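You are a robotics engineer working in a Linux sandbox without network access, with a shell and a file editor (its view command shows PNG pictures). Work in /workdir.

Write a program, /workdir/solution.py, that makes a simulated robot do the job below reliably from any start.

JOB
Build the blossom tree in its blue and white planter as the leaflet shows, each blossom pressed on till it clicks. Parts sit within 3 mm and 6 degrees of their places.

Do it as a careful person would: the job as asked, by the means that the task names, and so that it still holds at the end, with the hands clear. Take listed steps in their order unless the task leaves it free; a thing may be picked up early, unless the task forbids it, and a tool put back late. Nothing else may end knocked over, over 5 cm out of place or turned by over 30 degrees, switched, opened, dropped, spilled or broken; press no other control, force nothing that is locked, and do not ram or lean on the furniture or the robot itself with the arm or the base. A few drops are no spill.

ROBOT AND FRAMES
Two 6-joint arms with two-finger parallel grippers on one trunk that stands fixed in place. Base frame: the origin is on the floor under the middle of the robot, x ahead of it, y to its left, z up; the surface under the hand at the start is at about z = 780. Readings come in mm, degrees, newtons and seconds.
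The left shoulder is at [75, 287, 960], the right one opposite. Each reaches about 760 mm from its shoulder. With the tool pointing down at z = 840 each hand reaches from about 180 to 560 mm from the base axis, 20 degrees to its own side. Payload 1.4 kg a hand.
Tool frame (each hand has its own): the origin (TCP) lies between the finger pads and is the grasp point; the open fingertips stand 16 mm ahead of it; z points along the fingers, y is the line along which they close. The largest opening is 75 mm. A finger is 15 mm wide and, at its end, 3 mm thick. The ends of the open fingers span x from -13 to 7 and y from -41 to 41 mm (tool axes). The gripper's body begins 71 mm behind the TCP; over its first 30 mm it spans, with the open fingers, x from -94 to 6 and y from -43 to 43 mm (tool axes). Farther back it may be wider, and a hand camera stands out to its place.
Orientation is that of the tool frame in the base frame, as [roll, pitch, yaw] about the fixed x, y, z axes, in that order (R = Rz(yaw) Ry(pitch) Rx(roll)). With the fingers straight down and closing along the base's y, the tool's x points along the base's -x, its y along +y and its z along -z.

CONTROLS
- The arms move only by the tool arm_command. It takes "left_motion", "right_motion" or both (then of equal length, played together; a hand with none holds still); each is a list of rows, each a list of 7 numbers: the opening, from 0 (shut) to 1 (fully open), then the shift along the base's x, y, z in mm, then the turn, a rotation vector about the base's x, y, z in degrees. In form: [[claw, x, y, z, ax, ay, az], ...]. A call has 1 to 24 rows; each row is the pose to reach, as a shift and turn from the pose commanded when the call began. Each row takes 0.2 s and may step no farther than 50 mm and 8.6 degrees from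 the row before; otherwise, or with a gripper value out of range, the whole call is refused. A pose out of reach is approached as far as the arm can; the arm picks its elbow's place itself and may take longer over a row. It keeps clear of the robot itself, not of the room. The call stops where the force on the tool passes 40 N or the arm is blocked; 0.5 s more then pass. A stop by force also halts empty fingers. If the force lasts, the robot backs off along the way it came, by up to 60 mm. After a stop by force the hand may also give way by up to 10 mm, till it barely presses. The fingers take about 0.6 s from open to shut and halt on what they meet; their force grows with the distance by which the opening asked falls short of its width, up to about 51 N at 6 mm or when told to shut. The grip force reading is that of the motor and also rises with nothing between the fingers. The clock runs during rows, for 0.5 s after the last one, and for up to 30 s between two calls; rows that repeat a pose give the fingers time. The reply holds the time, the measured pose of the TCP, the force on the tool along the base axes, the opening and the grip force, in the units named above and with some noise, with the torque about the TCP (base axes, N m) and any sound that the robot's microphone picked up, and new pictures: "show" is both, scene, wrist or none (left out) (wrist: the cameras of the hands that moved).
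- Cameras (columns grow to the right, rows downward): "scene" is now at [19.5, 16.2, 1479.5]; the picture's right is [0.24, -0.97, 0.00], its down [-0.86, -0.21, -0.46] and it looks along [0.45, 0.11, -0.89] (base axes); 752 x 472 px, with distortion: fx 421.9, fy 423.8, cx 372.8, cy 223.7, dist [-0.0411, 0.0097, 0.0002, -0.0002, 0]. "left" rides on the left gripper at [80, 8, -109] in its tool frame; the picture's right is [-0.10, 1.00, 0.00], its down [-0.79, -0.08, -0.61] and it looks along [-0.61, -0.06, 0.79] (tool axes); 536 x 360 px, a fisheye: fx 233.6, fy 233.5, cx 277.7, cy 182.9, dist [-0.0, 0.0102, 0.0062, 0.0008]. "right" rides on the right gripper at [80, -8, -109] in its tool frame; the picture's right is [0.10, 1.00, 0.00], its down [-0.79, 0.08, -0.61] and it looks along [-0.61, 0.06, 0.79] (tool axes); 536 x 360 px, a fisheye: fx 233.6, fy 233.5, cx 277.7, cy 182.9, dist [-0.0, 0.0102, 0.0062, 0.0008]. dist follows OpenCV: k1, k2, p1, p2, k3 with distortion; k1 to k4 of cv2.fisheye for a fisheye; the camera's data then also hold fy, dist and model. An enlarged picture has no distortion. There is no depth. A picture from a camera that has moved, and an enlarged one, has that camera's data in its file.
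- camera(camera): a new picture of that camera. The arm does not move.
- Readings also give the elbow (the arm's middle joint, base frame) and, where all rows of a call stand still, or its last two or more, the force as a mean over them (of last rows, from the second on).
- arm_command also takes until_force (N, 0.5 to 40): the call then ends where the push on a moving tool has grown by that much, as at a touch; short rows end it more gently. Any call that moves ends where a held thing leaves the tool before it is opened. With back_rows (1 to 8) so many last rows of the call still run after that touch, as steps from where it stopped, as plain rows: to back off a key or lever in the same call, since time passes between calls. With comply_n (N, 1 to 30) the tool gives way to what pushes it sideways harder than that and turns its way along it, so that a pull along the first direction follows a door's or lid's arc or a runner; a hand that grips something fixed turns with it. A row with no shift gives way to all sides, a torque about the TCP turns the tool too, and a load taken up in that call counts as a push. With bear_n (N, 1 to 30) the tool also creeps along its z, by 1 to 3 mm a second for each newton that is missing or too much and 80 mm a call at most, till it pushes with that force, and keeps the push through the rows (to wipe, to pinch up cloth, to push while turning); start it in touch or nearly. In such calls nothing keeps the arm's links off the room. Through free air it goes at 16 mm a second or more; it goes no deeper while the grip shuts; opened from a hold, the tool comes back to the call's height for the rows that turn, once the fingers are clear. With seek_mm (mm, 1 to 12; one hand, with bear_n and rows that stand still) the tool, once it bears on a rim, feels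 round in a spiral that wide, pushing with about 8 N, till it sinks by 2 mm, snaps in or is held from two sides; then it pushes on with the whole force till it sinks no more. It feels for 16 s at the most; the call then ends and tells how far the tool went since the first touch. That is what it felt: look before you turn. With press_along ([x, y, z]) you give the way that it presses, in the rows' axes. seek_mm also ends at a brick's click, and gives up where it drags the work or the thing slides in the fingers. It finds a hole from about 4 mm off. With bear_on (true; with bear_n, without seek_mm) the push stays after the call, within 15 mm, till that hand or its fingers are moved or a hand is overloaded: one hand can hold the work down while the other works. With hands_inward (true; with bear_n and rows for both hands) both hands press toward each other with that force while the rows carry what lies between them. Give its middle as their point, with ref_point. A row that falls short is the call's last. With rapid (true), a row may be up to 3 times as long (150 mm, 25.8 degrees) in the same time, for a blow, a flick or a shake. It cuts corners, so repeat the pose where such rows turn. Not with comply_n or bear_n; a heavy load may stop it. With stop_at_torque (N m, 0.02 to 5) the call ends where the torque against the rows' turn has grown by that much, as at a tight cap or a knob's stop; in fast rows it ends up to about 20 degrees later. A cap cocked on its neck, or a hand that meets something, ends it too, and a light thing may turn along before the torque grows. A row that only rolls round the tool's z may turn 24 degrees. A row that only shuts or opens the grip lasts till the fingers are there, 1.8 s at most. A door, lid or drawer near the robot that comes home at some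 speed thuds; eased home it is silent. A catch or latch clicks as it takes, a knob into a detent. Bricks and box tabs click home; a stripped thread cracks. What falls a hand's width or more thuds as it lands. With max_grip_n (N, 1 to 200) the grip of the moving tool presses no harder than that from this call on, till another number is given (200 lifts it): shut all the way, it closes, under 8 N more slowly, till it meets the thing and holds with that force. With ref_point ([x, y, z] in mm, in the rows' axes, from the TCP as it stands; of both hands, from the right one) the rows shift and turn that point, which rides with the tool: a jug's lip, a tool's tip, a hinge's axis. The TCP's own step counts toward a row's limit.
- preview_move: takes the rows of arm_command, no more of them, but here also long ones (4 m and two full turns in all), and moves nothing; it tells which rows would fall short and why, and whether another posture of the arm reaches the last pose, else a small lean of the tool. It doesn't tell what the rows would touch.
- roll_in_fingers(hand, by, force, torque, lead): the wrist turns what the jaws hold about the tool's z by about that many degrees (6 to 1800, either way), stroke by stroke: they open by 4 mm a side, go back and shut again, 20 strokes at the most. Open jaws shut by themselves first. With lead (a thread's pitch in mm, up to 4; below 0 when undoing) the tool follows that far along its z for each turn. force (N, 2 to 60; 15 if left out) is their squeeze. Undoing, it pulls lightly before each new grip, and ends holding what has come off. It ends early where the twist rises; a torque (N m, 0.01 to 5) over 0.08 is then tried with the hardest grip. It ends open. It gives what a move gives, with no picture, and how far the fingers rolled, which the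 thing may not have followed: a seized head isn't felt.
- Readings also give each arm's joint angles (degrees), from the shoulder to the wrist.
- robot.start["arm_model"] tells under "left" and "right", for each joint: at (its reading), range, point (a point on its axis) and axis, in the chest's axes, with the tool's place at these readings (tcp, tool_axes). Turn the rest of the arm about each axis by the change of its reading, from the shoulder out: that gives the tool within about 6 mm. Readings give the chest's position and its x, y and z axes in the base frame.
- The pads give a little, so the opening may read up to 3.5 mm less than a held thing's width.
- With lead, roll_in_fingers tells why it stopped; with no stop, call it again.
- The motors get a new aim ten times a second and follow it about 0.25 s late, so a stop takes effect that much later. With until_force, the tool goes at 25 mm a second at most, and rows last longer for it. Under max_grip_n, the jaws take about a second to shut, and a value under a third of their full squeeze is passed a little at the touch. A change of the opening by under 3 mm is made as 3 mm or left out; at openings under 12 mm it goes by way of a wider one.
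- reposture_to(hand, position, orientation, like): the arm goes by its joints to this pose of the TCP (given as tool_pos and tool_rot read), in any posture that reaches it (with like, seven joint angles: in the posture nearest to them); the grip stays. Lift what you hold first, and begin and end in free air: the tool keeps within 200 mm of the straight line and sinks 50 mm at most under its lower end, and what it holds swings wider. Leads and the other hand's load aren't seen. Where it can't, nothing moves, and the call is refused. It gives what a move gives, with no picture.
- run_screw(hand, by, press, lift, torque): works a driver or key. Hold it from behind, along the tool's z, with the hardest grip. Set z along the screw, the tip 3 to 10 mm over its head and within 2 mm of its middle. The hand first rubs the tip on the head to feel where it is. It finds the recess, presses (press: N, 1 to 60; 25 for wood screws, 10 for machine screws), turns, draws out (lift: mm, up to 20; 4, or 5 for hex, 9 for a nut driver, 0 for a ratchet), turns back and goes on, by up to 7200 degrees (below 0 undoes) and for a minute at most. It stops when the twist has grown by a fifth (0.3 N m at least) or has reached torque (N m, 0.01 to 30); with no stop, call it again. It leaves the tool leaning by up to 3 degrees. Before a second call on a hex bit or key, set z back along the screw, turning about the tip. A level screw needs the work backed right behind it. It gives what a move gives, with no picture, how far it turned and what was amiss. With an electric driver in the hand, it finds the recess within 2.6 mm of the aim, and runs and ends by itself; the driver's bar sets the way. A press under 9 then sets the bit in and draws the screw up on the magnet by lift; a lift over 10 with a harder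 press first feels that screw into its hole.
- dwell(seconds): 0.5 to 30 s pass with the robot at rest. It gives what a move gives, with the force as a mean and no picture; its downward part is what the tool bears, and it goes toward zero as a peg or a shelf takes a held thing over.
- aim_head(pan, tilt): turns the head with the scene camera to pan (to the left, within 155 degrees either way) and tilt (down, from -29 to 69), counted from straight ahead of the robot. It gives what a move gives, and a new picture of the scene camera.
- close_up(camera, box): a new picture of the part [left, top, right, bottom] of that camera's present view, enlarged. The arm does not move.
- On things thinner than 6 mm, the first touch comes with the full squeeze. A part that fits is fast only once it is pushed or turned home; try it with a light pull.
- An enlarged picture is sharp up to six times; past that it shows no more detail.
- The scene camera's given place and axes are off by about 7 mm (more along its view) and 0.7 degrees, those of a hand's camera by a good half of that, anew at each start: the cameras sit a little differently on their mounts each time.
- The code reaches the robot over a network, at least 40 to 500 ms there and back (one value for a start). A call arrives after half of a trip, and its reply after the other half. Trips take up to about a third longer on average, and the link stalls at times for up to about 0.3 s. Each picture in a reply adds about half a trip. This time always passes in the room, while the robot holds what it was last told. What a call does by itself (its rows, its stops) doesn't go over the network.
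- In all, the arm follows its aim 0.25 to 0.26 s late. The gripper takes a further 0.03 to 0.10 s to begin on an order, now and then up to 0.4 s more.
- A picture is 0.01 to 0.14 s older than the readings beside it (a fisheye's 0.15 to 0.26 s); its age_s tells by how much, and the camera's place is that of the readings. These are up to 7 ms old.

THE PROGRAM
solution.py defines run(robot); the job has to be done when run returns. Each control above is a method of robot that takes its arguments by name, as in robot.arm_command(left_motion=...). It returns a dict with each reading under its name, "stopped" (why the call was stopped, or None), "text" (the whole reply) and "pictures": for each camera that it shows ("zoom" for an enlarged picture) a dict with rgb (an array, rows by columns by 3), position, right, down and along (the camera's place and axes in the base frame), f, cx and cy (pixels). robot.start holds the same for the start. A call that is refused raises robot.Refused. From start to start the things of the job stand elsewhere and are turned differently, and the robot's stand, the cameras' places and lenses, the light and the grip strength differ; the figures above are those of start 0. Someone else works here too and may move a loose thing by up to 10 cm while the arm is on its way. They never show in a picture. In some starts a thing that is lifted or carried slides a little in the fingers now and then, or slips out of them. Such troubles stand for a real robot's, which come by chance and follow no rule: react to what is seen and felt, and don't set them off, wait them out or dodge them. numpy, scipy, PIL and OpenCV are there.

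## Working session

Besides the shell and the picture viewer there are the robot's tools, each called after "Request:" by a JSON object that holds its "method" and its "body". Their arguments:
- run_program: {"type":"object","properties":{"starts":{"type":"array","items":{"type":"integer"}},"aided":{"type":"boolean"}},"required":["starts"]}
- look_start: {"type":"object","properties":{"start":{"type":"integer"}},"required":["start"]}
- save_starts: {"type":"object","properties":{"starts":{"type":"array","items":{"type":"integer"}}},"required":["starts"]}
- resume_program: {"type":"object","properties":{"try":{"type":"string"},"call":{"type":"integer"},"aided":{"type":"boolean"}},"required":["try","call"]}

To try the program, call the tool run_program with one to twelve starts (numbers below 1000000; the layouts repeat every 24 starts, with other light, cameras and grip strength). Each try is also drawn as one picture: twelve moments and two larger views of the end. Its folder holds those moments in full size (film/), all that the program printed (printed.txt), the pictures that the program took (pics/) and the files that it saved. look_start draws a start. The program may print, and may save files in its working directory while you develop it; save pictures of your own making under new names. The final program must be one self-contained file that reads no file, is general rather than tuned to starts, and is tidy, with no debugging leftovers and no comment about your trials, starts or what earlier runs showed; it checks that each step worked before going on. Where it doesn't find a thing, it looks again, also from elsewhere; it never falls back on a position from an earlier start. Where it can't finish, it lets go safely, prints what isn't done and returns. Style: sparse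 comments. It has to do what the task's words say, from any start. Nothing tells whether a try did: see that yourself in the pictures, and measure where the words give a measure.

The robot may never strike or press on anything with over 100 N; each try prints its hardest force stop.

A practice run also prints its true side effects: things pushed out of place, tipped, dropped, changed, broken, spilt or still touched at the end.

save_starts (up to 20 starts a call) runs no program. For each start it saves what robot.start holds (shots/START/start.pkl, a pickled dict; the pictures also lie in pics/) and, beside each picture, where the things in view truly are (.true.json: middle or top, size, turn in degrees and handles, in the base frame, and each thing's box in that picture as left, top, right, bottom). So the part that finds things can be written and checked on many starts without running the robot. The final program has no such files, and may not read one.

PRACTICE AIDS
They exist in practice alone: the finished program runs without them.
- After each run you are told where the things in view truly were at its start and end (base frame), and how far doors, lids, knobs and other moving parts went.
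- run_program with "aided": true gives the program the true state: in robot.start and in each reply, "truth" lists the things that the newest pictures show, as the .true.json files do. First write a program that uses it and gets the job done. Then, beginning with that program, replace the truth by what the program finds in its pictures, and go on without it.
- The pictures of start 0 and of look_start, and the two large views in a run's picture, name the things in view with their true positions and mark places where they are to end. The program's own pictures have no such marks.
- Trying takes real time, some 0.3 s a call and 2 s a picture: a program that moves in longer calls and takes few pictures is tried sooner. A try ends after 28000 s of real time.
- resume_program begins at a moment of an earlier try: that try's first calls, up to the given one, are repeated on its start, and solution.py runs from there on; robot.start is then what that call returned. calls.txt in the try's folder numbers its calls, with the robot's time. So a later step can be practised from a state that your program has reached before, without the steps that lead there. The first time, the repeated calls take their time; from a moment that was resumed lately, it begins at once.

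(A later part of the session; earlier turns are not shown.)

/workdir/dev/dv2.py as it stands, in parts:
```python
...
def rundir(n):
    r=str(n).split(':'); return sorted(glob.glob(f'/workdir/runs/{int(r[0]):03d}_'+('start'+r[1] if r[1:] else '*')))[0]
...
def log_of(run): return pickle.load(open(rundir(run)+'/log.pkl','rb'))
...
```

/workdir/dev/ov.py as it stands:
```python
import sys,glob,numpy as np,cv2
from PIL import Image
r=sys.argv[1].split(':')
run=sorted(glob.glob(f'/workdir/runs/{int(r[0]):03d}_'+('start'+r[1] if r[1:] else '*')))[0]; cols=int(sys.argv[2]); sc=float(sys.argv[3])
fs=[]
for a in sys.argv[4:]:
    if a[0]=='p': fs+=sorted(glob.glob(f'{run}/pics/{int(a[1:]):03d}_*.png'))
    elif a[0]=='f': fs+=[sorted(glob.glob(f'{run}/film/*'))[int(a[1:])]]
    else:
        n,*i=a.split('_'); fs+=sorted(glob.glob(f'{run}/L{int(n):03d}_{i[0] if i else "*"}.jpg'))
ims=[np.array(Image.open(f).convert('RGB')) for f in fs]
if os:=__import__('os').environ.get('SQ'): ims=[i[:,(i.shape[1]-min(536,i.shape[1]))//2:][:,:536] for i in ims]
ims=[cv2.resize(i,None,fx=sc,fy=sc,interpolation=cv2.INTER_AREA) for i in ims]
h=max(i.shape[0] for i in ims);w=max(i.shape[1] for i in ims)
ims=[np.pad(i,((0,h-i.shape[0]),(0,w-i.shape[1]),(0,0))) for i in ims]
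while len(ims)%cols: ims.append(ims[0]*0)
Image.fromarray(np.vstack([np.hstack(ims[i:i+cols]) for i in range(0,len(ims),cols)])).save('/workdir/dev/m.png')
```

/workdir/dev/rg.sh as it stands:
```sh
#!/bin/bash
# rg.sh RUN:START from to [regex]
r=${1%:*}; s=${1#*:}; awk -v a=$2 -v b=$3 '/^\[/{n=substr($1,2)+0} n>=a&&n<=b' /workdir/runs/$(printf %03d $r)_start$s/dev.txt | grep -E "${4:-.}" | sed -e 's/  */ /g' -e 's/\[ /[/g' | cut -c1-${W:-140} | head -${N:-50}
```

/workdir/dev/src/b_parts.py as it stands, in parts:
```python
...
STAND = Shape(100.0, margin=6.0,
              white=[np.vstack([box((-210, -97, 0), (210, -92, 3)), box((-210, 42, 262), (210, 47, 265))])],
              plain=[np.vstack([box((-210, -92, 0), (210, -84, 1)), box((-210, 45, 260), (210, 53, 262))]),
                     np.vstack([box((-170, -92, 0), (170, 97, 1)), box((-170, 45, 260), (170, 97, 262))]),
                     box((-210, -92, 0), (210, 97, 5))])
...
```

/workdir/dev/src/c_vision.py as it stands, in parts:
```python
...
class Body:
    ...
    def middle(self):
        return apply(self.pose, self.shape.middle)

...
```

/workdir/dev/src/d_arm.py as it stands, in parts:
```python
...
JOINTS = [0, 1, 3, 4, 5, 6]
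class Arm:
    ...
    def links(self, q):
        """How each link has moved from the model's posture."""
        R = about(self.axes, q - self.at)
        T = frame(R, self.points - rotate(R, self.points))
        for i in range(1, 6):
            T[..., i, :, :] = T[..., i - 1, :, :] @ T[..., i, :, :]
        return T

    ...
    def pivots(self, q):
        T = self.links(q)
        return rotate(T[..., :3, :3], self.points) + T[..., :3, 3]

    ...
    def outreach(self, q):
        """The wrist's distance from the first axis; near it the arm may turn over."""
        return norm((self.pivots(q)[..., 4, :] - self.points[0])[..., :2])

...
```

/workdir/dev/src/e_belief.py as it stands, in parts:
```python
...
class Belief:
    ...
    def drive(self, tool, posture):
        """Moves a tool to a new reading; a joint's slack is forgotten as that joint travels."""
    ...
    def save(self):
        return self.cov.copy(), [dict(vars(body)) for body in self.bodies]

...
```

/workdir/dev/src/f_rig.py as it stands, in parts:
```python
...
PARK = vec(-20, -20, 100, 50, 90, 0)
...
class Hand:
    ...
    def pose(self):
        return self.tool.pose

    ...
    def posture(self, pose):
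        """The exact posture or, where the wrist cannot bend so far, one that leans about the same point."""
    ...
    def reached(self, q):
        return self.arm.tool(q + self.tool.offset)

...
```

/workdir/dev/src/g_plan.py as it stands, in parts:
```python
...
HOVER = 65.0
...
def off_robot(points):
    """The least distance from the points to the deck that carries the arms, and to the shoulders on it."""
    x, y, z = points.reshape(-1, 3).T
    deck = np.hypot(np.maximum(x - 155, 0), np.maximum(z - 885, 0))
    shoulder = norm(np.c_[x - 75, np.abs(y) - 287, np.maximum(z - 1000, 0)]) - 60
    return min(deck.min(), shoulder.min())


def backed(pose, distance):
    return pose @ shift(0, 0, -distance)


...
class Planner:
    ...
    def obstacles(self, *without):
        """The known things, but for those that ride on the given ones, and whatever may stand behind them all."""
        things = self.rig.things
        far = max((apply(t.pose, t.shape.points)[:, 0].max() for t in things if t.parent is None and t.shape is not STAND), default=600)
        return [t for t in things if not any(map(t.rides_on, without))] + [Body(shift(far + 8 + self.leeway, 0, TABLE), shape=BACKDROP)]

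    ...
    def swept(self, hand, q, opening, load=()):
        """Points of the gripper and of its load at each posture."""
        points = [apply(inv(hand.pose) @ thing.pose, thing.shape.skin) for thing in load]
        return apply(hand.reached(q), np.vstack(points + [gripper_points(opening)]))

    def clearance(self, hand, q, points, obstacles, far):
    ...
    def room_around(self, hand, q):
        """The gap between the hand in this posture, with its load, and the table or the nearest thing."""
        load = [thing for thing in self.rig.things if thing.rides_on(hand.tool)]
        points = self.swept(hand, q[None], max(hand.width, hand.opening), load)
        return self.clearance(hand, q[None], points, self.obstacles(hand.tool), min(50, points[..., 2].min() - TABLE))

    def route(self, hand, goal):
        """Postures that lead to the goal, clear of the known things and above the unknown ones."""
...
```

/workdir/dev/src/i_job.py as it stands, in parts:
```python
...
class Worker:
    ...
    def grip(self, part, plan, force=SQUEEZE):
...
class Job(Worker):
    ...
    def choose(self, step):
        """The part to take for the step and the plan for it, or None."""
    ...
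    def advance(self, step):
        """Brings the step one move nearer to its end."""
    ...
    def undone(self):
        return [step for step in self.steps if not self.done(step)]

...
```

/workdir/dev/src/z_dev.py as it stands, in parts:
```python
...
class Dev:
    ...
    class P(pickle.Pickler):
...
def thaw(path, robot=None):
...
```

```bash
cd /workdir/dev; sed -n 72,80p /workdir/runs/035_start40/calls.txt | cut -c1-220; cat > /workdir/solution.py <<'E'
def run(robot):
    def show(r):
        T=r.get('truth') or []; T=T['things'] if isinstance(T,dict) else T
        print(r.get('t'),r.get('right_tool_pos'),r.get('right_gripper_width'),r.get('right_grasp_force'),r.get('heard'),[(t['centre'],t.get('tilt')) for t in T if t['name']=='blossom' and (t['centre'][0]<260 or t['centre'][2]<700)])
    show(robot.start)
    robot.close_up(camera='right',box=[180,60,380,260])
    for w in (22,26,29,32,35,44):
        show(robot.arm_command(right_motion=[[w/75,0,0,0,0,0,0]]*2,show='wrist'))
E
```

```text
72 136.8 s close_up
73 142.8 s arm_command
74 147.4 s arm_command
75 147.7 s close_up
76 148.1 s close_up
77 151.9 s arm_command
78 153.5 s arm_command
79 156.1 s arm_command
80 156.4 s close_up
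```

Request:
{"method": "resume_program", "body": {"try": "035_start40", "call": 77, "aided": true}}

```text
start 40: the program ran to its end; ended at 161 s after 7 calls; force stops 0; side effects: tree blossom4 on the floor; picture: runs/036_start40/film.png
truly, at the start (base frame, mm): planter middle [467.0, -56.0, 806.0], turned -87.0 degrees; moss plate middle [330.0, -40.0, 801.0], turned -90.0 degrees; tree trunk middle [447.0, 256.0, 878.0], turned -84.0 degrees; lucky envelope middle [458.0, 146.0, 846.0], turned -84.0 degrees; long branch middle [334.0, 300.0, 837.0], turned -84.0 degrees; short branch middle [340.0, 176.0, 831.0], turned -84.0 degrees; blossom middle [340.0, 63.0, 790.0], turned -105.0 degrees; blossom middle [272.0, -147.0, 790.0], turned 154.0 degrees; blossom middle [438.0, -211.0, 798.0], turned -81.0 degrees; blossom middle [430.0, -313.0, 798.0], turned 50.0 degrees; blossom middle [497.0, -205.0, 790.0], turned -91.0 degrees; blossom middle [322.0, -308.0, 798.0], turned 0.0 degrees; blossom board middle [374.0, -252.0, 786.0], turned -92.0 degrees; branch rack middle [393.0, 240.0, 804.0], turned -84.0 degrees; parcel middle [595.0, -210.0, 815.0], turned -90.0 degrees; parcel middle [595.0, -80.0, 810.0], turned -90.0 degrees
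truly, at the end (base frame, mm): planter middle [467.0, -56.0, 806.0], turned -87.0 degrees; moss plate middle [467.0, -55.0, 847.0], turned -88.0 degrees; tree trunk middle [447.0, 256.0, 878.0], turned -84.0 degrees; lucky envelope middle [458.0, 146.0, 846.0], turned -84.0 degrees; long branch middle [334.0, 300.0, 837.0], turned -84.0 degrees; short branch middle [340.0, 176.0, 831.0], turned -84.0 degrees; blossom middle [340.0, 63.0, 790.0], turned -105.0 degrees; blossom middle [272.0, -147.0, 790.0], turned 154.0 degrees; blossom middle [438.0, -211.0, 798.0], turned -81.0 degrees; blossom middle [178.0, -31.0, 18.0], turned -112.0 degrees; blossom middle [497.0, -205.0, 790.0], turned -91.0 degrees; blossom middle [322.0, -308.0, 798.0], turned 0.0 degrees; blossom board middle [374.0, -252.0, 786.0], turned -92.0 degrees; branch rack middle [393.0, 240.0, 804.0], turned -84.0 degrees; parcel middle [595.0, -80.0, 810.0], turned -90.0 degrees; parcel middle [595.0, 60.0, 805.0], turned -90.0 degrees
151.9 [243.7, -31.3, 804.7] 29.7 28.7 None [([246.0, -37.0, 790.0], 2)]
153.5 [243.7, -31.3, 804.8] 29.7 28.4 None [([246.0, -37.0, 790.0], 2)]
154.9 [243.6, -31.3, 804.8] 29.7 28.4 None [([246.0, -37.0, 790.0], 2)]
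156.3 [243.6, -31.4, 804.7] 30.1 8.3 None [([246.0, -37.0, 790.0], 2)]
158.1 [244.0, -31.0, 804.4] 32.2 0.0 thud [([178.0, -31.0, 18.0], 121)]
159.4 [244.1, -31.0, 804.4] 35.2 0.1 None [([178.0, -31.0, 18.0], 121)]
161.0 [244.1, -31.1, 804.4] 44.2 0.0 None [([178.0, -31.0, 18.0], 121)]
```

```bash
cd /workdir/dev; ls /workdir/runs/036_start40/pics | head -20; python3 - <<'E'
from PIL import Image
import glob
f=sorted(glob.glob('/workdir/runs/036_start40/pics/*.png'))
ims=[Image.open(x).convert('RGB') for x in f]
sel=[i for i,x in zip(ims,f)][:9]
W=Image.new('RGB',(536*2,400*2))
for k,i in enumerate([ims[0],ims[-7],ims[-4],ims[-3]]):
    i.thumbnail((536,400)); W.paste(i,(536*(k%2),400*(k//2)))
W.save('m.png')
E
```

```text
101_zoom.json
101_zoom.png
102_right.json
102_right.png
103_right.json
103_right.png
104_right.json
104_right.png
105_right.json
105_right.png
106_right.json
106_right.png
107_right.json
107_right.png
```

View /workdir/dev/m.png

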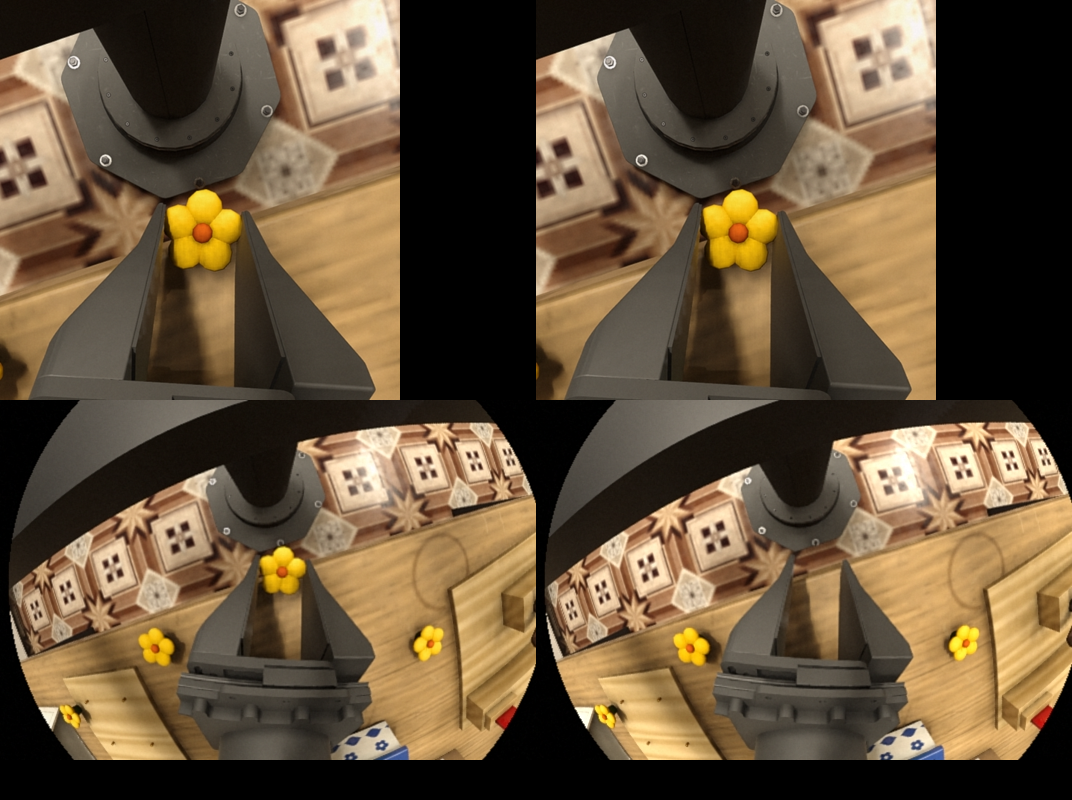

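```bash
cd /workdir/dev; cat > calls.py <<'E'
from dv2 import *
L=log_of(sys.argv[1]); a,b=map(int,sys.argv[2:4]); side=sys.argv[4]
np.set_printoptions(precision=0)
for e in L:
    if a<=e['n']<=b and e['call']!='close_up':
        k=e['kw']; m=e.get('move')
        print(e['n'],e['call'],[x[0] for x in k if 'motion' in x],np.array(e.get(side+'_tool_pos')),np.array(e.get(side+'_joint angles'))[JOINTS] if e.get(side+'_joint angles') else '',e.get(side+'_gripper_width'),np.array(e.get(side+'_wrist_force')),'goal',m[2] if m else '',e.get('heard') or '')
E
python3 calls.py 35:40 783 797 right | sed -e 's/  */ /g'; SQ=1 python3 ov.py 35:40 4 0.5 $(grep -E '^\[(588|605|618|698|782)\] look' /workdir/runs/035_start40/dev.txt | grep -E 'blossom:(0\.[6-9]|1)' | awk '{print substr($2,5)"_0"}' | head -4)
```

```text
783 aim_head [] [ 358. -407. 1122.] [-20. -20. 100. 50. 90. -0.] 43.0 [-1. -1. -0.] goal 
784 arm_command ['r'] [ 602. -273. 1247.] [ 12. 17. 61. 25. 133. 61.] 46.9 [-4. -1. -3.] goal 
785 arm_command ['r'] [602. 5. 869.] [ 36. 66. 37. 46. 130. 68.] 46.9 [-5. -4. 3.] goal 
786 arm_command ['r'] [603. 5. 868.] [ 37. 67. 35. 47. 131. 68.] 46.9 [4. 4. 7.] goal [ 37. 68. 38. 48. 129. 68.] 
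788 arm_command ['r'] [604. 4. 874.] [ 37. 66. 36. 46. 132. 68.] 46.9 [-6. -3. -1.] goal 
789 arm_command ['r'] [579. 15. 896.] [ 39. 61. 42. 48. 133. 71.] 46.9 [ 0. -0. -0.] goal [ 39. 61. 41. 49. 133. 71.] 
790 reposture_to [] [579. 15. 896.] [ 39. 61. 41. 48. 133. 71.] 46.9 [-0. 1. 0.] goal 
791 arm_command ['r'] [579. 15. 897.] [ 39. 60. 42. 48. 133. 71.] 46.9 [-2. -3. -2.] goal 
792 arm_command ['r'] [558. 20. 907.] [ 42. 58. 44. 52. 136. 75.] 46.9 [ 1. -2. -4.] goal [ 42. 57. 43. 53. 134. 74.] 
793 reposture_to [] [558. 19. 906.] [ 41. 58. 44. 52. 136. 75.] 46.9 [ 1. 0. -0.] goal 
794 arm_command ['r'] [ 415. -106. 1198.] [ 35. 2. 66. 60. 118. 50.] 46.9 [2. 1. 4.] goal 
795 arm_command ['r'] [ 359. -406. 1121.] [-20. -20. 100. 50. 90. 0.] 46.9 [-2. 0. -4.] goal 
796 arm_command ['r'] [ 359. -406. 1121.] [-20. -20. 100. 50. 90. 0.] 46.9 [-1. 1. -2.] goal [-20. -20. 100. 50. 90. 0.] 
797 aim_head [] [ 359. -407. 1121.] [-20. -20. 100. 50. 90. 0.] 46.9 [-1. 0. -1.] goal 
```

View /workdir/dev/m.png

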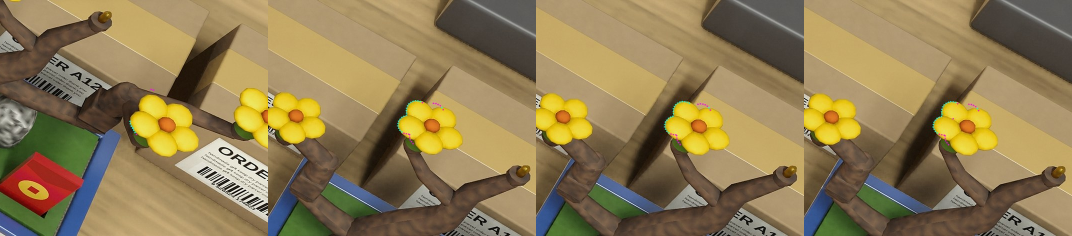

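```bash
cd /workdir/dev; N=22 ./rg.sh 35:36 380 460 'PLAN|TROUB|PINCH' | cut -c1-100; ./rg.sh 35:33 425 437 'PLAN|TROUB|PINCH'; ./rg.sh 35:35 505 525 'PLAN|TROUB|PINCH'; ./rg.sh 35:44 345 380 'PLAN|TROUB|PINCH|HEARD'
cat > q6.py <<'E'
from dv2 import *
class Stop(Exception): pass
def case(run,n):
    job,_=thaw(rundir(run)+f'/C{n:03d}.pk',robot=object()); P=job.planner
    def travel(hand,q): job.want=(hand,q); raise Stop
    job.travel=travel; job.park=lambda hand:(None)
    for h in job.rig.hands:
        if not h.held:
            h.q=PARK.copy(); h.belief.drive(h.tool,h.q)
            for body, link in zip(h.limbs, h.arm.links(h.q)[1:]): body.local = link
    step=job.undone()[0]
    try: job.advance(step)
    except Stop: pass
    return job,*job.want
if __name__=='__main__':
  for a in sys.argv[1:]:
    run,n=a.rsplit(':',1); job,hand,q=case(run,int(n)); P=job.planner; t0=time.time()
    try: r=P.route(hand,q)
    except Trouble as e: r=e
    print(a,hand.side,hand.q.round(),q.round(),hand.reached(q)[:3,3].round(),'room',round(P.room_around(hand,hand.q),1),round(P.room_around(hand,q),1),'out',hand.arm.outreach(np.array([hand.q,q])).round(),r if isinstance(r,Trouble) else len(r),'%.0fs'%(time.time()-t0))
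E
ls /workdir/runs/035_start36/C4[2-5]*.pk /workdir/runs/035_start36/C3[6-8]*.pk /workdir/runs/035_start33/C4[23]*.pk /workdir/runs/035_start35/C5[12]*.pk | xargs -n1 basename | tr '\n' ' '
```

```text
[387] TROUBLE there is no free way for the right arm
[391] PLAN blossom right 1.3 31.1 [-2.54 3.79 23.6 ] [0.22 -0.3 -0.93] goal
[413] PINCH left 3.0 39 [-0.85 -0.49 -0.21] [-0.5 0.87 0. ]
[431] PLAN blossom right 0.3 31 [-4.05 -1.32 23.68] [0.25 0.08 -0.97] goal
[433] TROUBLE there is no free way for the right arm
[433] PLAN blossom right 1.2 31 [-3.11 4.28 23.05] [0.22 -0.31 -0.92] goal
[433] TROUBLE there is no free way for the right arm
[433] PLAN blossom right 1.4 31 [0. -4.26 23.68] [0. 0.26 -0.97] goal
[433] TROUBLE there is no free way for the right arm
[433] PLAN blossom right 1.5 31 [-4.05 -1.32 23.68] [0.25 0.08 -0.97] goal
[433] TROUBLE there is no free way for the right arm
[433] PLAN blossom right 1.8 31 [-4.05 1.32 23.68] [0.25 -0.08 -0.97] goal
[447] TROUBLE there is no free way for the right arm
[450] PLAN blossom right 3.4 31.1 [-2.69 1.22 23.45] [0.23 -0.08 -0.97] goal
[450] TROUBLE there is no free way for the right arm
[453] PLAN blossom right 3.6 31.1 [-2.69 1.22 23.45] [0.23 -0.08 -0.97] goal
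[453] TROUBLE there is no free way for the right arm
[456] PLAN blossom right 3.3 31.1 [-2.69 1.22 23.45] [0.23 -0.08 -0.97] goal
[456] TROUBLE there is no free way for the right arm
[459] PLAN blossom right 2.5 31.1 [-2.69 1.22 23.45] [0.23 -0.08 -0.97] STOP
[435] PLAN blossom right 1.5 31 [0. -4.26 23.68] [0. 0.26 -0.97] goal
[435] TROUBLE there is no free way for the right arm
[505] TROUBLE the blossom is not where it was expected
[511] PLAN blossom left 3.3 31 [-7.4 -2.4 20.45] [0.67 0.22 -0.71] goal
[523] TROUBLE there is no free way for the left arm
[356] HEARD left hand out of reach, approached as far as the arm can: row 9 (row 9: the arm would meet the robot's body; short by 5.0 mm and
[356] TROUBLE the left arm stopped: out of reach
[361] PLAN long branch left 0.6 10.4 [-26. -24.96 54.27] [0. 0.34 -0.94] goal
[363] TROUBLE there is no free way for the left arm
[365] HEARD left hand out of reach, approached as far as the arm can: row 1 (row 1: the arm would meet the robot's body; short by 3.0 mm and
[365] PLAN long branch left 0.8 10.4 [-29.51 -23.51 54.27] [0.24 0.24 -0.94] goal
[365] TROUBLE there is no free way for the left arm
[367] HEARD left hand out of reach, approached as far as the arm can: row 1 (row 1: the arm would meet the robot's body; short by 4.0 mm and
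[367] PLAN long branch left 1.0 10.4 [-22.49 -23.51 54.27] [-0.24 0.24 -0.94] goal
[367] TROUBLE there is no free way for the left arm
[369] HEARD left hand out of reach, approached as far as the arm can: row 1 (row 1: the arm would meet the robot's body; short by 3.0 mm and
[369] PLAN long branch left 1.7 10.4 [-30.29 -22.48 54.27] [0.3 0.17 -0.94] goal
[369] TROUBLE there is no free way for the left arm
[372] PLAN long branch left 1.9 10.4 [-24.72 -24.79 54.27] [-0.09 0.33 -0.94] goal
[372] TROUBLE there is no free way for the left arm
[375] PLAN long branch left 2.0 10.4 [-24.27 -21. 55.5 ] [0. 0. -1.] goal
[375] TROUBLE there is no free way for the left arm
[378] PLAN long branch left 2.3 10.4 [-27.28 -24.79 54.27] [0.09 0.33 -0.94] goal
C420.pk C435.pk C438.pk C527.pk C372.pk C431.pk C433.pk C450.pk C453.pk C456.pk C459.pk 
```

```bash
cd /workdir/dev; cat > q7.py <<'E'
from dv2 import *
job,_=thaw(rundir('35:36')+'/C431.pk',robot=object()); P=job.planner; hand=job.rig.hands[1]
for h in job.rig.hands:
    h.q=PARK.copy(); h.belief.drive(h.tool,h.q)
    for body, link in zip(h.limbs, h.arm.links(h.q)[1:]): body.local = link
print([(t.name,t.middle.round()) for t in job.rig.things if t.shape in(STAND,)], 'park room',P.room_around(hand,PARK), hand.arm.outreach(PARK), hand.arm.pivots(PARK).round())
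step=job.undone()[0]; part,plan=job.choose(step); hand.opening=plan.grip.opening
q=hand.posture(backed(part.pose@plan.grip.pose,HOVER)); print(part.middle,q.round(),P.room_around(hand,q))
obst=P.obstacles(hand.tool)
for a in np.linspace(0,1,9):
    qq=(PARK*(1-a)+q*a)[None]; pts=P.swept(hand,qq,47)
    print(qq.round(),hand.reached(qq)[0,:3,3].round(),min((round(P.clearance(hand,qq,pts,[o],40)),o.name) for o in obst), round(off_robot(pts)-12))
E
python3 q7.py; python3 calls.py 35:44 345 366 left | sed -e 's/  */ /g' | cut -c1-130
```

```text
[('leaflet', array([ 332., -568.,  912.]))] park room 50.0 242.6727910031751 [[  60. -300.  919.]
 [  79. -307.  960.]
 [  -6. -276. 1208.]
 [ 211. -355. 1310.]
 [ 288. -383. 1292.]
 [ 290. -383. 1239.]]
[393.03  61.09 789.14] [47. 44. 68. 52. 89.  4.] -1.5116449845501165
[[-20. -20. 100.  50.  90.   0.]] [ 355. -410. 1117.] (40, '') 120
[[-12. -12.  96.  50.  90.   1.]] [ 395. -371. 1100.] (34, 'leaflet') 137
[[-3. -4. 92. 51. 90.  1.]] [ 428. -322. 1078.] (27, 'leaflet') 154
[[ 5.  4. 88. 51. 90.  2.]] [ 451. -265. 1052.] (40, '') 170
[[13. 12. 84. 51. 90.  2.]] [ 464. -203. 1021.] (40, '') 187
[[22. 20. 80. 51. 89.  3.]] [ 463. -137.  987.] (35, 'blossom') 203
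[[30. 28. 76. 52. 89.  3.]] [448. -71. 950.] (0, 'blossom') 196
[[39. 36. 72. 52. 89.  4.]] [420.  -9. 909.] (-3, 'blossom') 165
[[47. 44. 68. 52. 89.  4.]] [379.  46. 866.] (-2, 'short branch') 124
345 arm_command ['l'] [352. -25. 899.] [ 65. 21. 119. -1. 151. 51.] 26.9 [ 1. 2. -0.] goal [ 65. 21. 119. -1. 151. 51.] 
348 arm_command ['l'] [352. -23. 889.] [ 65. 22. 119. -1. 151. 51.] 26.9 [1. 1. 0.] goal [ 65. 23. 119. -1. 151. 51.] 
351 arm_command ['l'] [352. -24. 879.] [ 65. 24. 122. -7. 152. 51.] 26.9 [ 0. 1. -0.] goal [ 65. 24. 122. -7. 151. 51.] 
352 arm_command ['l'] [352. -24. 879.] [ 65. 24. 122. -7. 152. 51.] 26.9 [ 0. -0. -0.] goal 
355 arm_command ['l'] [352. -24. 880.] [ 65. 24. 122. -7. 152. 51.] 41.0 [1. 0. 0.] goal 
356 arm_command ['l'] [317. -28. 890.] [ 71. 21. 120. 6. 155. 61.] 41.0 [ 0. 1. -2.] goal 
357 arm_command ['l'] [317. -28. 890.] [ 71. 21. 120. 6. 155. 61.] 41.0 [ 1. 2. -0.] goal 
358 arm_command ['l'] [295. -29. 916.] [ 75. 20. 116. 22. 161. 74.] 41.0 [ 5. 1. -1.] goal [ 76. 20. 116. 23. 157. 74.] 
359 reposture_to [] [296. -28. 916.] [ 75. 20. 115. 23. 161. 75.] 41.0 [-0. -1. 0.] goal 
360 arm_command ['r'] [296. -28. 916.] [ 75. 20. 115. 23. 161. 74.] 41.0 [ 0. -0. -1.] goal 
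361 reposture_to [] [296. -28. 916.] [ 75. 20. 115. 23. 161. 74.] 41.0 [-1. -1. -0.] goal 
362 arm_command ['r'] [296. -28. 916.] [ 75. 20. 115. 23. 161. 74.] 41.0 [ 0. 0. -1.] goal 
363 arm_command ['r'] [296. -28. 916.] [ 75. 20. 115. 23. 161. 74.] 41.0 [-0. -0. -0.] goal [-20. -20. 100. 50. 90. 0.] 
364 arm_command ['l'] [297. -28. 916.] [ 75. 20. 115. 22. 161. 74.] 25.9 [ 0. -0. 1.] goal 
365 arm_command ['l'] [297. -28. 916.] [ 75. 20. 115. 22. 161. 74.] 25.9 [-0. 1. 0.] goal 
366 arm_command ['l'] [297. -28. 916.] [ 75. 20. 115. 22. 161. 74.] 25.9 [1. 0. 0.] goal 
```

```bash
cd /workdir/dev; ./rg.sh 35:30 515 530 'PLAN|grasp'; ./rg.sh 35:40 249 290 'PLAN|grasp'; ./rg.sh 35:41 262 290 'PLAN|grasp';  ./rg.sh 35:47 435 446 'PLAN|grasp'; python3 calls.py 35:40 255 262 right | sed -e 's/  */ /g' | cut -c1-130; python3 calls.py 35:30 523 530 left | sed -e 's/  */ /g' | cut -c1-130;  python3 calls.py 35:47 441 446 left | sed -e 's/  */ /g' | cut -c1-130
```

```text
[523] grasp err [-3.33 1.13 -1.88]
[524] grasp err [-4.19 -0.37 -1.36]
[525] grasp err [-4.57 0.77 -1.08]
[526] grasp err [-3.74 -0.45 -1.83]
[527] grasp err [-4.04 0.93 -1.65]
[528] grasp err [-3.96 0.31 -2.12]
[529] grasp err [-4.48 0.56 -1.5 ]
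[530] grasp err [-3.97 0.81 -1.95]
[249] PLAN short branch right 0.6 10.4 [11.71 -35.71 40.07] [-0.24 0.24 -0.94] goal
[258] grasp err [-0.93 -0.14 -1.58]
[259] grasp err [3.38 -0.28 3.99]
[260] grasp err [2.03 0.26 1.49]
[261] grasp err [-3.7 0.18 -0.81]
[262] grasp err [2.19 -1.4 5.69]
[265] PLAN short branch right 1.5 10.4 [12.49 -34.68 40.07] [-0.3 0.17 -0.94] goal
[272] grasp err [3.81 -0.76 3.01]
[273] grasp err [-4.08 -0.14 -5.62]
[276] PLAN short branch right 1.5 10.4 [8.2 -38.43 39.09] [0. 0.5 -0.87] goal
[283] grasp err [0.55 -0.85 0.24]
[267] PLAN short branch right 1.1 10.4 [12.61 -36.61 39.09] [-0.35 0.35 -0.87] goal
[275] grasp err [2.8 -0.4 2.03]
[276] grasp err [-4.76 2.02 -3.57]
[279] PLAN short branch left 1.2 10.4 [4.69 -35.71 40.07] [0.24 0.24 -0.94] goal
[288] grasp err [0.77 -1.21 0.65]
[289] grasp err [0.45 0.04 0.14]
[439] grasp err [-0.5 -1.24 -3.05]
[440] grasp err [-1.49 -2.23 -1.88]
[441] grasp err [-1.39 -3.49 -2.11]
[442] grasp err [-2.32 -3.96 -2.09]
[443] grasp err [-1.6 -1.3 -2.46]
[444] grasp err [-2.79 -4.65 -2.13]
[445] grasp err [-2.01 -2.95 -3.28]
[446] grasp err [-3.08 -2.21 -2.8 ]
255 arm_command ['r'] [304. 188. 890.] [64. 58. 38. 61. 95. 15.] 26.2 [ 1. 1. -1.] goal [64. 58. 38. 61. 94. 15.] 
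258 arm_command ['r'] [310. 197. 871.] [64. 61. 37. 59. 94. 14.] 26.2 [-2. -5. -0.] goal [63. 61. 37. 59. 94. 14.] 
259 arm_command ['r'] [309. 195. 864.] [63. 62. 37. 59. 94. 14.] 26.2 [-0. -0. -1.] goal [63. 61. 37. 59. 94. 14.] 
260 arm_command ['r'] [309. 196. 867.] [64. 62. 37. 59. 94. 14.] 26.2 [2. 4. 0.] goal [63. 61. 37. 59. 94. 14.] 
261 arm_command ['r'] [312. 199. 871.] [63. 62. 37. 58. 94. 14.] 26.2 [ 0. -0. -1.] goal [63. 61. 37. 59. 94. 14.] 
262 arm_command ['r'] [311. 196. 863.] [63. 62. 38. 58. 94. 14.] 26.2 [-1. -3. -1.] goal [63. 61. 37. 59. 94. 14.] 
523 arm_command ['l'] [ 238. -301. 810.] [74. 59. 65. 10. 89. -6.] 48.0 [-0. 1. 0.] goal [74. 60. 64. 10. 89. -6.] 
524 arm_command ['l'] [ 237. -303. 810.] [74. 60. 64. 10. 89. -6.] 48.0 [ 0. 1. -0.] goal [74. 60. 64. 10. 89. -6.] 
525 arm_command ['l'] [ 238. -303. 810.] [74. 60. 64. 10. 89. -6.] 48.0 [ 0. -2. 1.] goal [74. 60. 64. 10. 89. -6.] 
526 arm_command ['l'] [ 237. -302. 810.] [74. 59. 64. 10. 89. -6.] 48.0 [-0. 0. 0.] goal [74. 60. 64. 10. 89. -6.] 
527 arm_command ['l'] [ 238. -302. 810.] [74. 59. 64. 10. 89. -6.] 48.0 [-1. 1. -1.] goal [74. 60. 64. 10. 89. -6.] 
528 arm_command ['l'] [ 238. -302. 810.] [74. 59. 65. 10. 89. -6.] 48.0 [ 1. -1. -0.] goal [74. 60. 64. 10. 89. -6.] 
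529 arm_command ['l'] [ 238. -302. 810.] [74. 59. 64. 10. 89. -6.] 48.0 [-0. 1. 0.] goal [74. 60. 64. 10. 89. -6.] 
530 arm_command ['l'] [ 238. -302. 810.] [74. 59. 64. 10. 89. -6.] 48.0 [ 1. -3. 0.] goal [74. 60. 64. 10. 89. -6.] 
441 arm_command ['l'] [456. 182. 810.] [ 19. 36. 97. 43. 111. 87.] 47.8 [1. 0. 1.] goal [ 19. 36. 97. 43. 112. 87.] 
442 arm_command ['l'] [457. 183. 811.] [ 19. 35. 97. 43. 112. 87.] 47.8 [1. 0. 0.] goal [ 19. 36. 97. 43. 112. 87.] 
443 arm_command ['l'] [455. 183. 811.] [ 19. 35. 97. 43. 111. 87.] 47.8 [-1. 1. 1.] goal [ 19. 36. 97. 43. 112. 87.] 
444 arm_command ['l'] [458. 183. 811.] [ 19. 35. 97. 42. 112. 87.] 47.8 [0. 0. 0.] goal [ 19. 36. 97. 43. 112. 87.] 
445 arm_command ['l'] [456. 183. 812.] [ 19. 35. 97. 43. 111. 87.] 47.8 [1. 0. 0.] goal [ 19. 36. 97. 43. 112. 87.] 
446 arm_command ['l'] [456. 184. 812.] [ 19. 35. 97. 43. 112. 87.] 47.8 [-1. 1. 0.] goal [ 19. 36. 97. 43. 112. 87.] 
```

```bash
cd /workdir/dev; N=70 ./rg.sh 35:44 120 268 'PLAN|width|lifted|PECK|seen|sunk|TROUB|spotter|insight|left |FOUND' | cut -c1-110
```

```text
[125] PECK [-1.59 -1.34 -5.54] [-0.1 0.7 -0.7]
[127] seen [-1.65 -0.97 -5.04] [0.92 1.16 -0.31]
[131] sunk [-0.32 0.51 -0.32 0.01 0.17 0. ] [1.7 -2.1 0.1]
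[135] left [-0.47 -0.16 -0.55 0.15 0.02 0.14]
[135] PLAN envelope left 3.0 28 [0. -8.52 52.52] [0. 0.82 -0.57] goal
[145] width 27.7 28
[147] lifted 11 0.6 27.7 burden 0.2
[148] lifted 34.0 0.3 27.7 burden 0.3
[153] head insight 0.0
[163] PECK [-0.47 0.74 -2.29] [-0.6 2. -0.4]
[164] seen [-0.34 0.73 -2.18] [0.89 0.46 -0.17]
[174] PECK [0.57 -0.11 -0.79] [-0.6 1.4 0.1]
[175] seen [0.62 -0.31 -0.77] [0.62 0.72 -0.49]
[181] PECK [0.5 0.14 -2.15] [0.2 1.5 0.3]
[182] seen [0.3 0.17 -1.95] [0.25 1.11 0.01]
[189] PECK [0.01 -0.41 -1.19] [-0.8 0.3 0.3]
[190] seen [0.29 -1.5 -0.7 ] [0.78 0.47 -0.29]
[195] PECK [-1.14 1.46 -2.64] [-0.2 1.2 1.1]
[196] seen [-0.6 1.02 -2.42] [0.68 -0. -0.04]
[198] TROUBLE the envelope does not go into its place
[202] PLAN envelope left 3.6 27.0 [0.04 -9.06 57.45] [-0. 0.84 -0.55] goal
[204] head insight 0.0
[214] PECK [0.21 -0.51 -1.04] [0. 1.2 0.3]
[215] seen [0.35 -0.54 -0.84] [0.41 0.27 -0.17]
[225] PECK [-0.35 0.88 -1.79] [0.1 0.9 0. ]
[226] seen [-0.28 0.32 -1.73] [0.6 0.68 -0.25]
[233] PECK [-0.77 0.51 -1.05] [0.4 1.1 -0.3]
[234] seen [-0.44 -0.18 -1.02] [0.6 0.48 0.05]
[239] PECK [-0.07 0.47 -1.11] [-1.1 1.5 -0.7]
[240] seen [0.25 0.37 -0.85] [0.46 -0.33 -0.76]
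[248] PECK [0.3 -0.43 -1.16] [-1.3 1.5 1.3]
[249] seen [0.43 -0.93 -0.9 ] [0.14 1.19 -0.25]
[251] TROUBLE the envelope does not go into its place
[268] FOUND envelope envel(-4,8,-4|1,91/90)
[268] TROUBLE there is no way to grip the envelope
```

```bash
cd /workdir/dev; python3 - <<'E'
from dv2 import *
L=log_of('35:44')
for e in L:
    if e['n'] in (164,175,182,190,196,215,226,234,240,249,250,251,252,253,254,255,256,257,258,259,260):
        T=e.get('truth') or []; T=T['things'] if isinstance(T,dict) else T
        print(e['n'],e['call'],[(t['centre'],t['yaw'],t['tilt']) for t in T if 'envel' in t['name']], e.get('left_gripper_width'),e.get('left_tool_pos'),e.get('heard'))
E
./rg.sh 35:44 249 262 'look|CHECK|REV' | cut -c1-120;  ./rg.sh 35:44 326 356 'PLAN|PECK|seen|sunk|spotter|insight' ; SQ=1 python3 ov.py 35:44 3 0.7 $(grep -E '^\[(175|249|347)\] look' /workdir/runs/035_start44/dev.txt | awk '{print substr($2,5)"_0"}' | head -3)
```

```text
164 close_up [([378.0, -10.0, 860.0], -83.0, 1)] None None None
175 close_up [([377.0, -11.0, 862.0], -83.0, 1)] None None None
182 close_up [([378.0, -10.0, 861.0], -83.0, 1)] None None None
190 close_up [([375.0, -11.0, 862.0], -83.0, 1)] None None None
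196 close_up [([377.0, -9.0, 860.0], -83.0, 2)] None None None
215 close_up [([376.0, -10.0, 862.0], -83.0, 1)] None None None
226 close_up [([377.0, -9.0, 861.0], -83.0, 1)] None None None
234 close_up [([376.0, -9.0, 862.0], -83.0, 1)] None None None
240 close_up [([376.0, -10.0, 862.0], -83.0, 1)] None None None
249 close_up [([376.0, -10.0, 862.0], -83.0, 0)] None None None
250 arm_command [([377.0, -12.0, 872.0], -83.0, 1)] 27.0 [358.8, -25.6, 911.5] None
251 close_up [([377.0, -12.0, 872.0], -83.0, 1)] None None None
252 arm_command [([377.0, -12.0, 872.0], -83.0, 1)] 27.0 [359.1, -25.3, 911.5] None
253 arm_command [([377.0, -12.0, 872.0], -83.0, 1)] 27.0 [359.1, -25.4, 911.6] None
254 arm_command [([377.0, -12.0, 897.0], -83.0, 1)] 27.0 [358.5, -24.9, 936.7] None
255 reposture_to [([377.0, -12.0, 897.0], -83.0, 1)] 27.0 [358.6, -24.9, 936.4] None
256 arm_command [([299.0, 389.0, 1095.0], -71.0, 5)] 27.0 [293.4, 388.2, 1141.0] None
257 arm_command [([362.0, 407.0, 1075.0], -70.0, 10)] 27.0 [358.5, 408.8, 1120.0] None
258 close_up [([362.0, 407.0, 1075.0], -70.0, 10)] None None None
259 close_up [([362.0, 407.0, 1076.0], -70.0, 10)] None None None
260 arm_command [([328.0, 161.0, 932.0], -155.0, 43)] 27.0 [326.8, 136.1, 964.4] None
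[249] look153 0.1s planter:0.72(0.1,0.1) moss plate:0.63(0.1,0.0) trunk:0.78(0.2,0.1) envelope:0.95(0.6,0.5)
[249] look154 0.2s planter:0.71(0.2,0.1) moss plate:0.64(0.1,0.0) trunk:0.77(0.2,0.1) envelope:0.96(1.4,2.3)
[251] look155 0.2s planter:0.78(0.3,0.1) moss plate:0.60(0.1,0.0) trunk:0.81(0.2,0.1) envelope:0.96(0.3,0.2)
[251] look156 0.2s planter:0.79(0.6,0.1) moss plate:0.59(0.1,0.0) trunk:0.80(0.2,0.1) envelope:0.96(0.7,1.1)
[255] CHECKPOINT 255
[259] look157 0.2s planter:0.88(1.3,1.6) moss plate:0.81(0.1,0.1) trunk:0.96(0.4,1.6)
[259] REVIEW planter [] 
[336] head insight 0.0
[338] spotter [14.27 34.2 73.3 67.53 51.02 8.38] 0.57
[348] PECK [1.8 -0.43 -4.47] [0.7 0.6 0.5]
[350] seen [1.22 0.16 -4.45] [1.39 0.94 -0.03]
[354] sunk [0.42 -0.78 1.69 -0.67 0.84 0.17] [0.1 -0.2 -0.4]
```

View /workdir/dev/m.png

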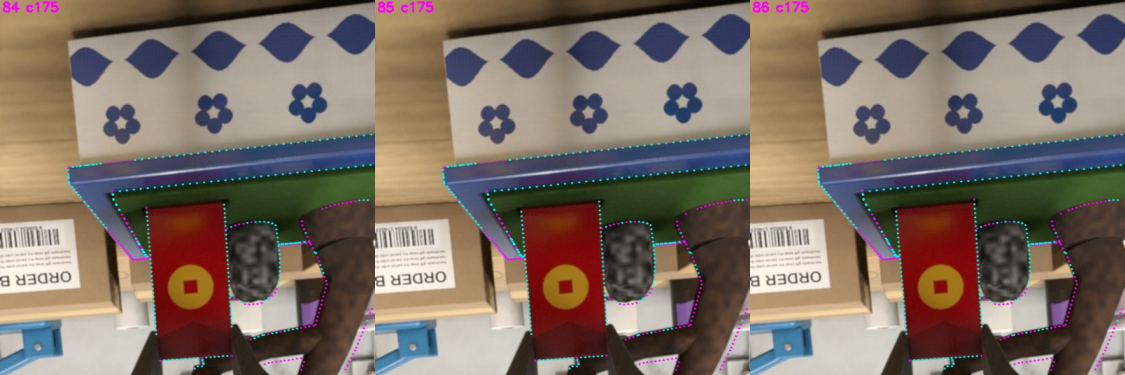

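```bash
cd /workdir/dev; wc -l src/*; cat mk2.sh
```

```text
   188 src/a_geom.py
    91 src/b_parts.py
   244 src/c_vision.py
    71 src/d_arm.py
   157 src/e_belief.py
   263 src/f_rig.py
   389 src/g_plan.py
   208 src/h_find.py
   701 src/i_job.py
   108 src/z_dev.py
  2420 total
#!/bin/bash
# mk2.sh [experiment.py] : dev build ; mk2.sh final : clean build
cd /workdir/dev
if [ "$1" = final ]; then cat src/[a-y]_*.py > ../solution.py; else cat src/[a-z]_*.py $1 > ../solution.py; fi
python3 -m py_compile ../solution.py
```

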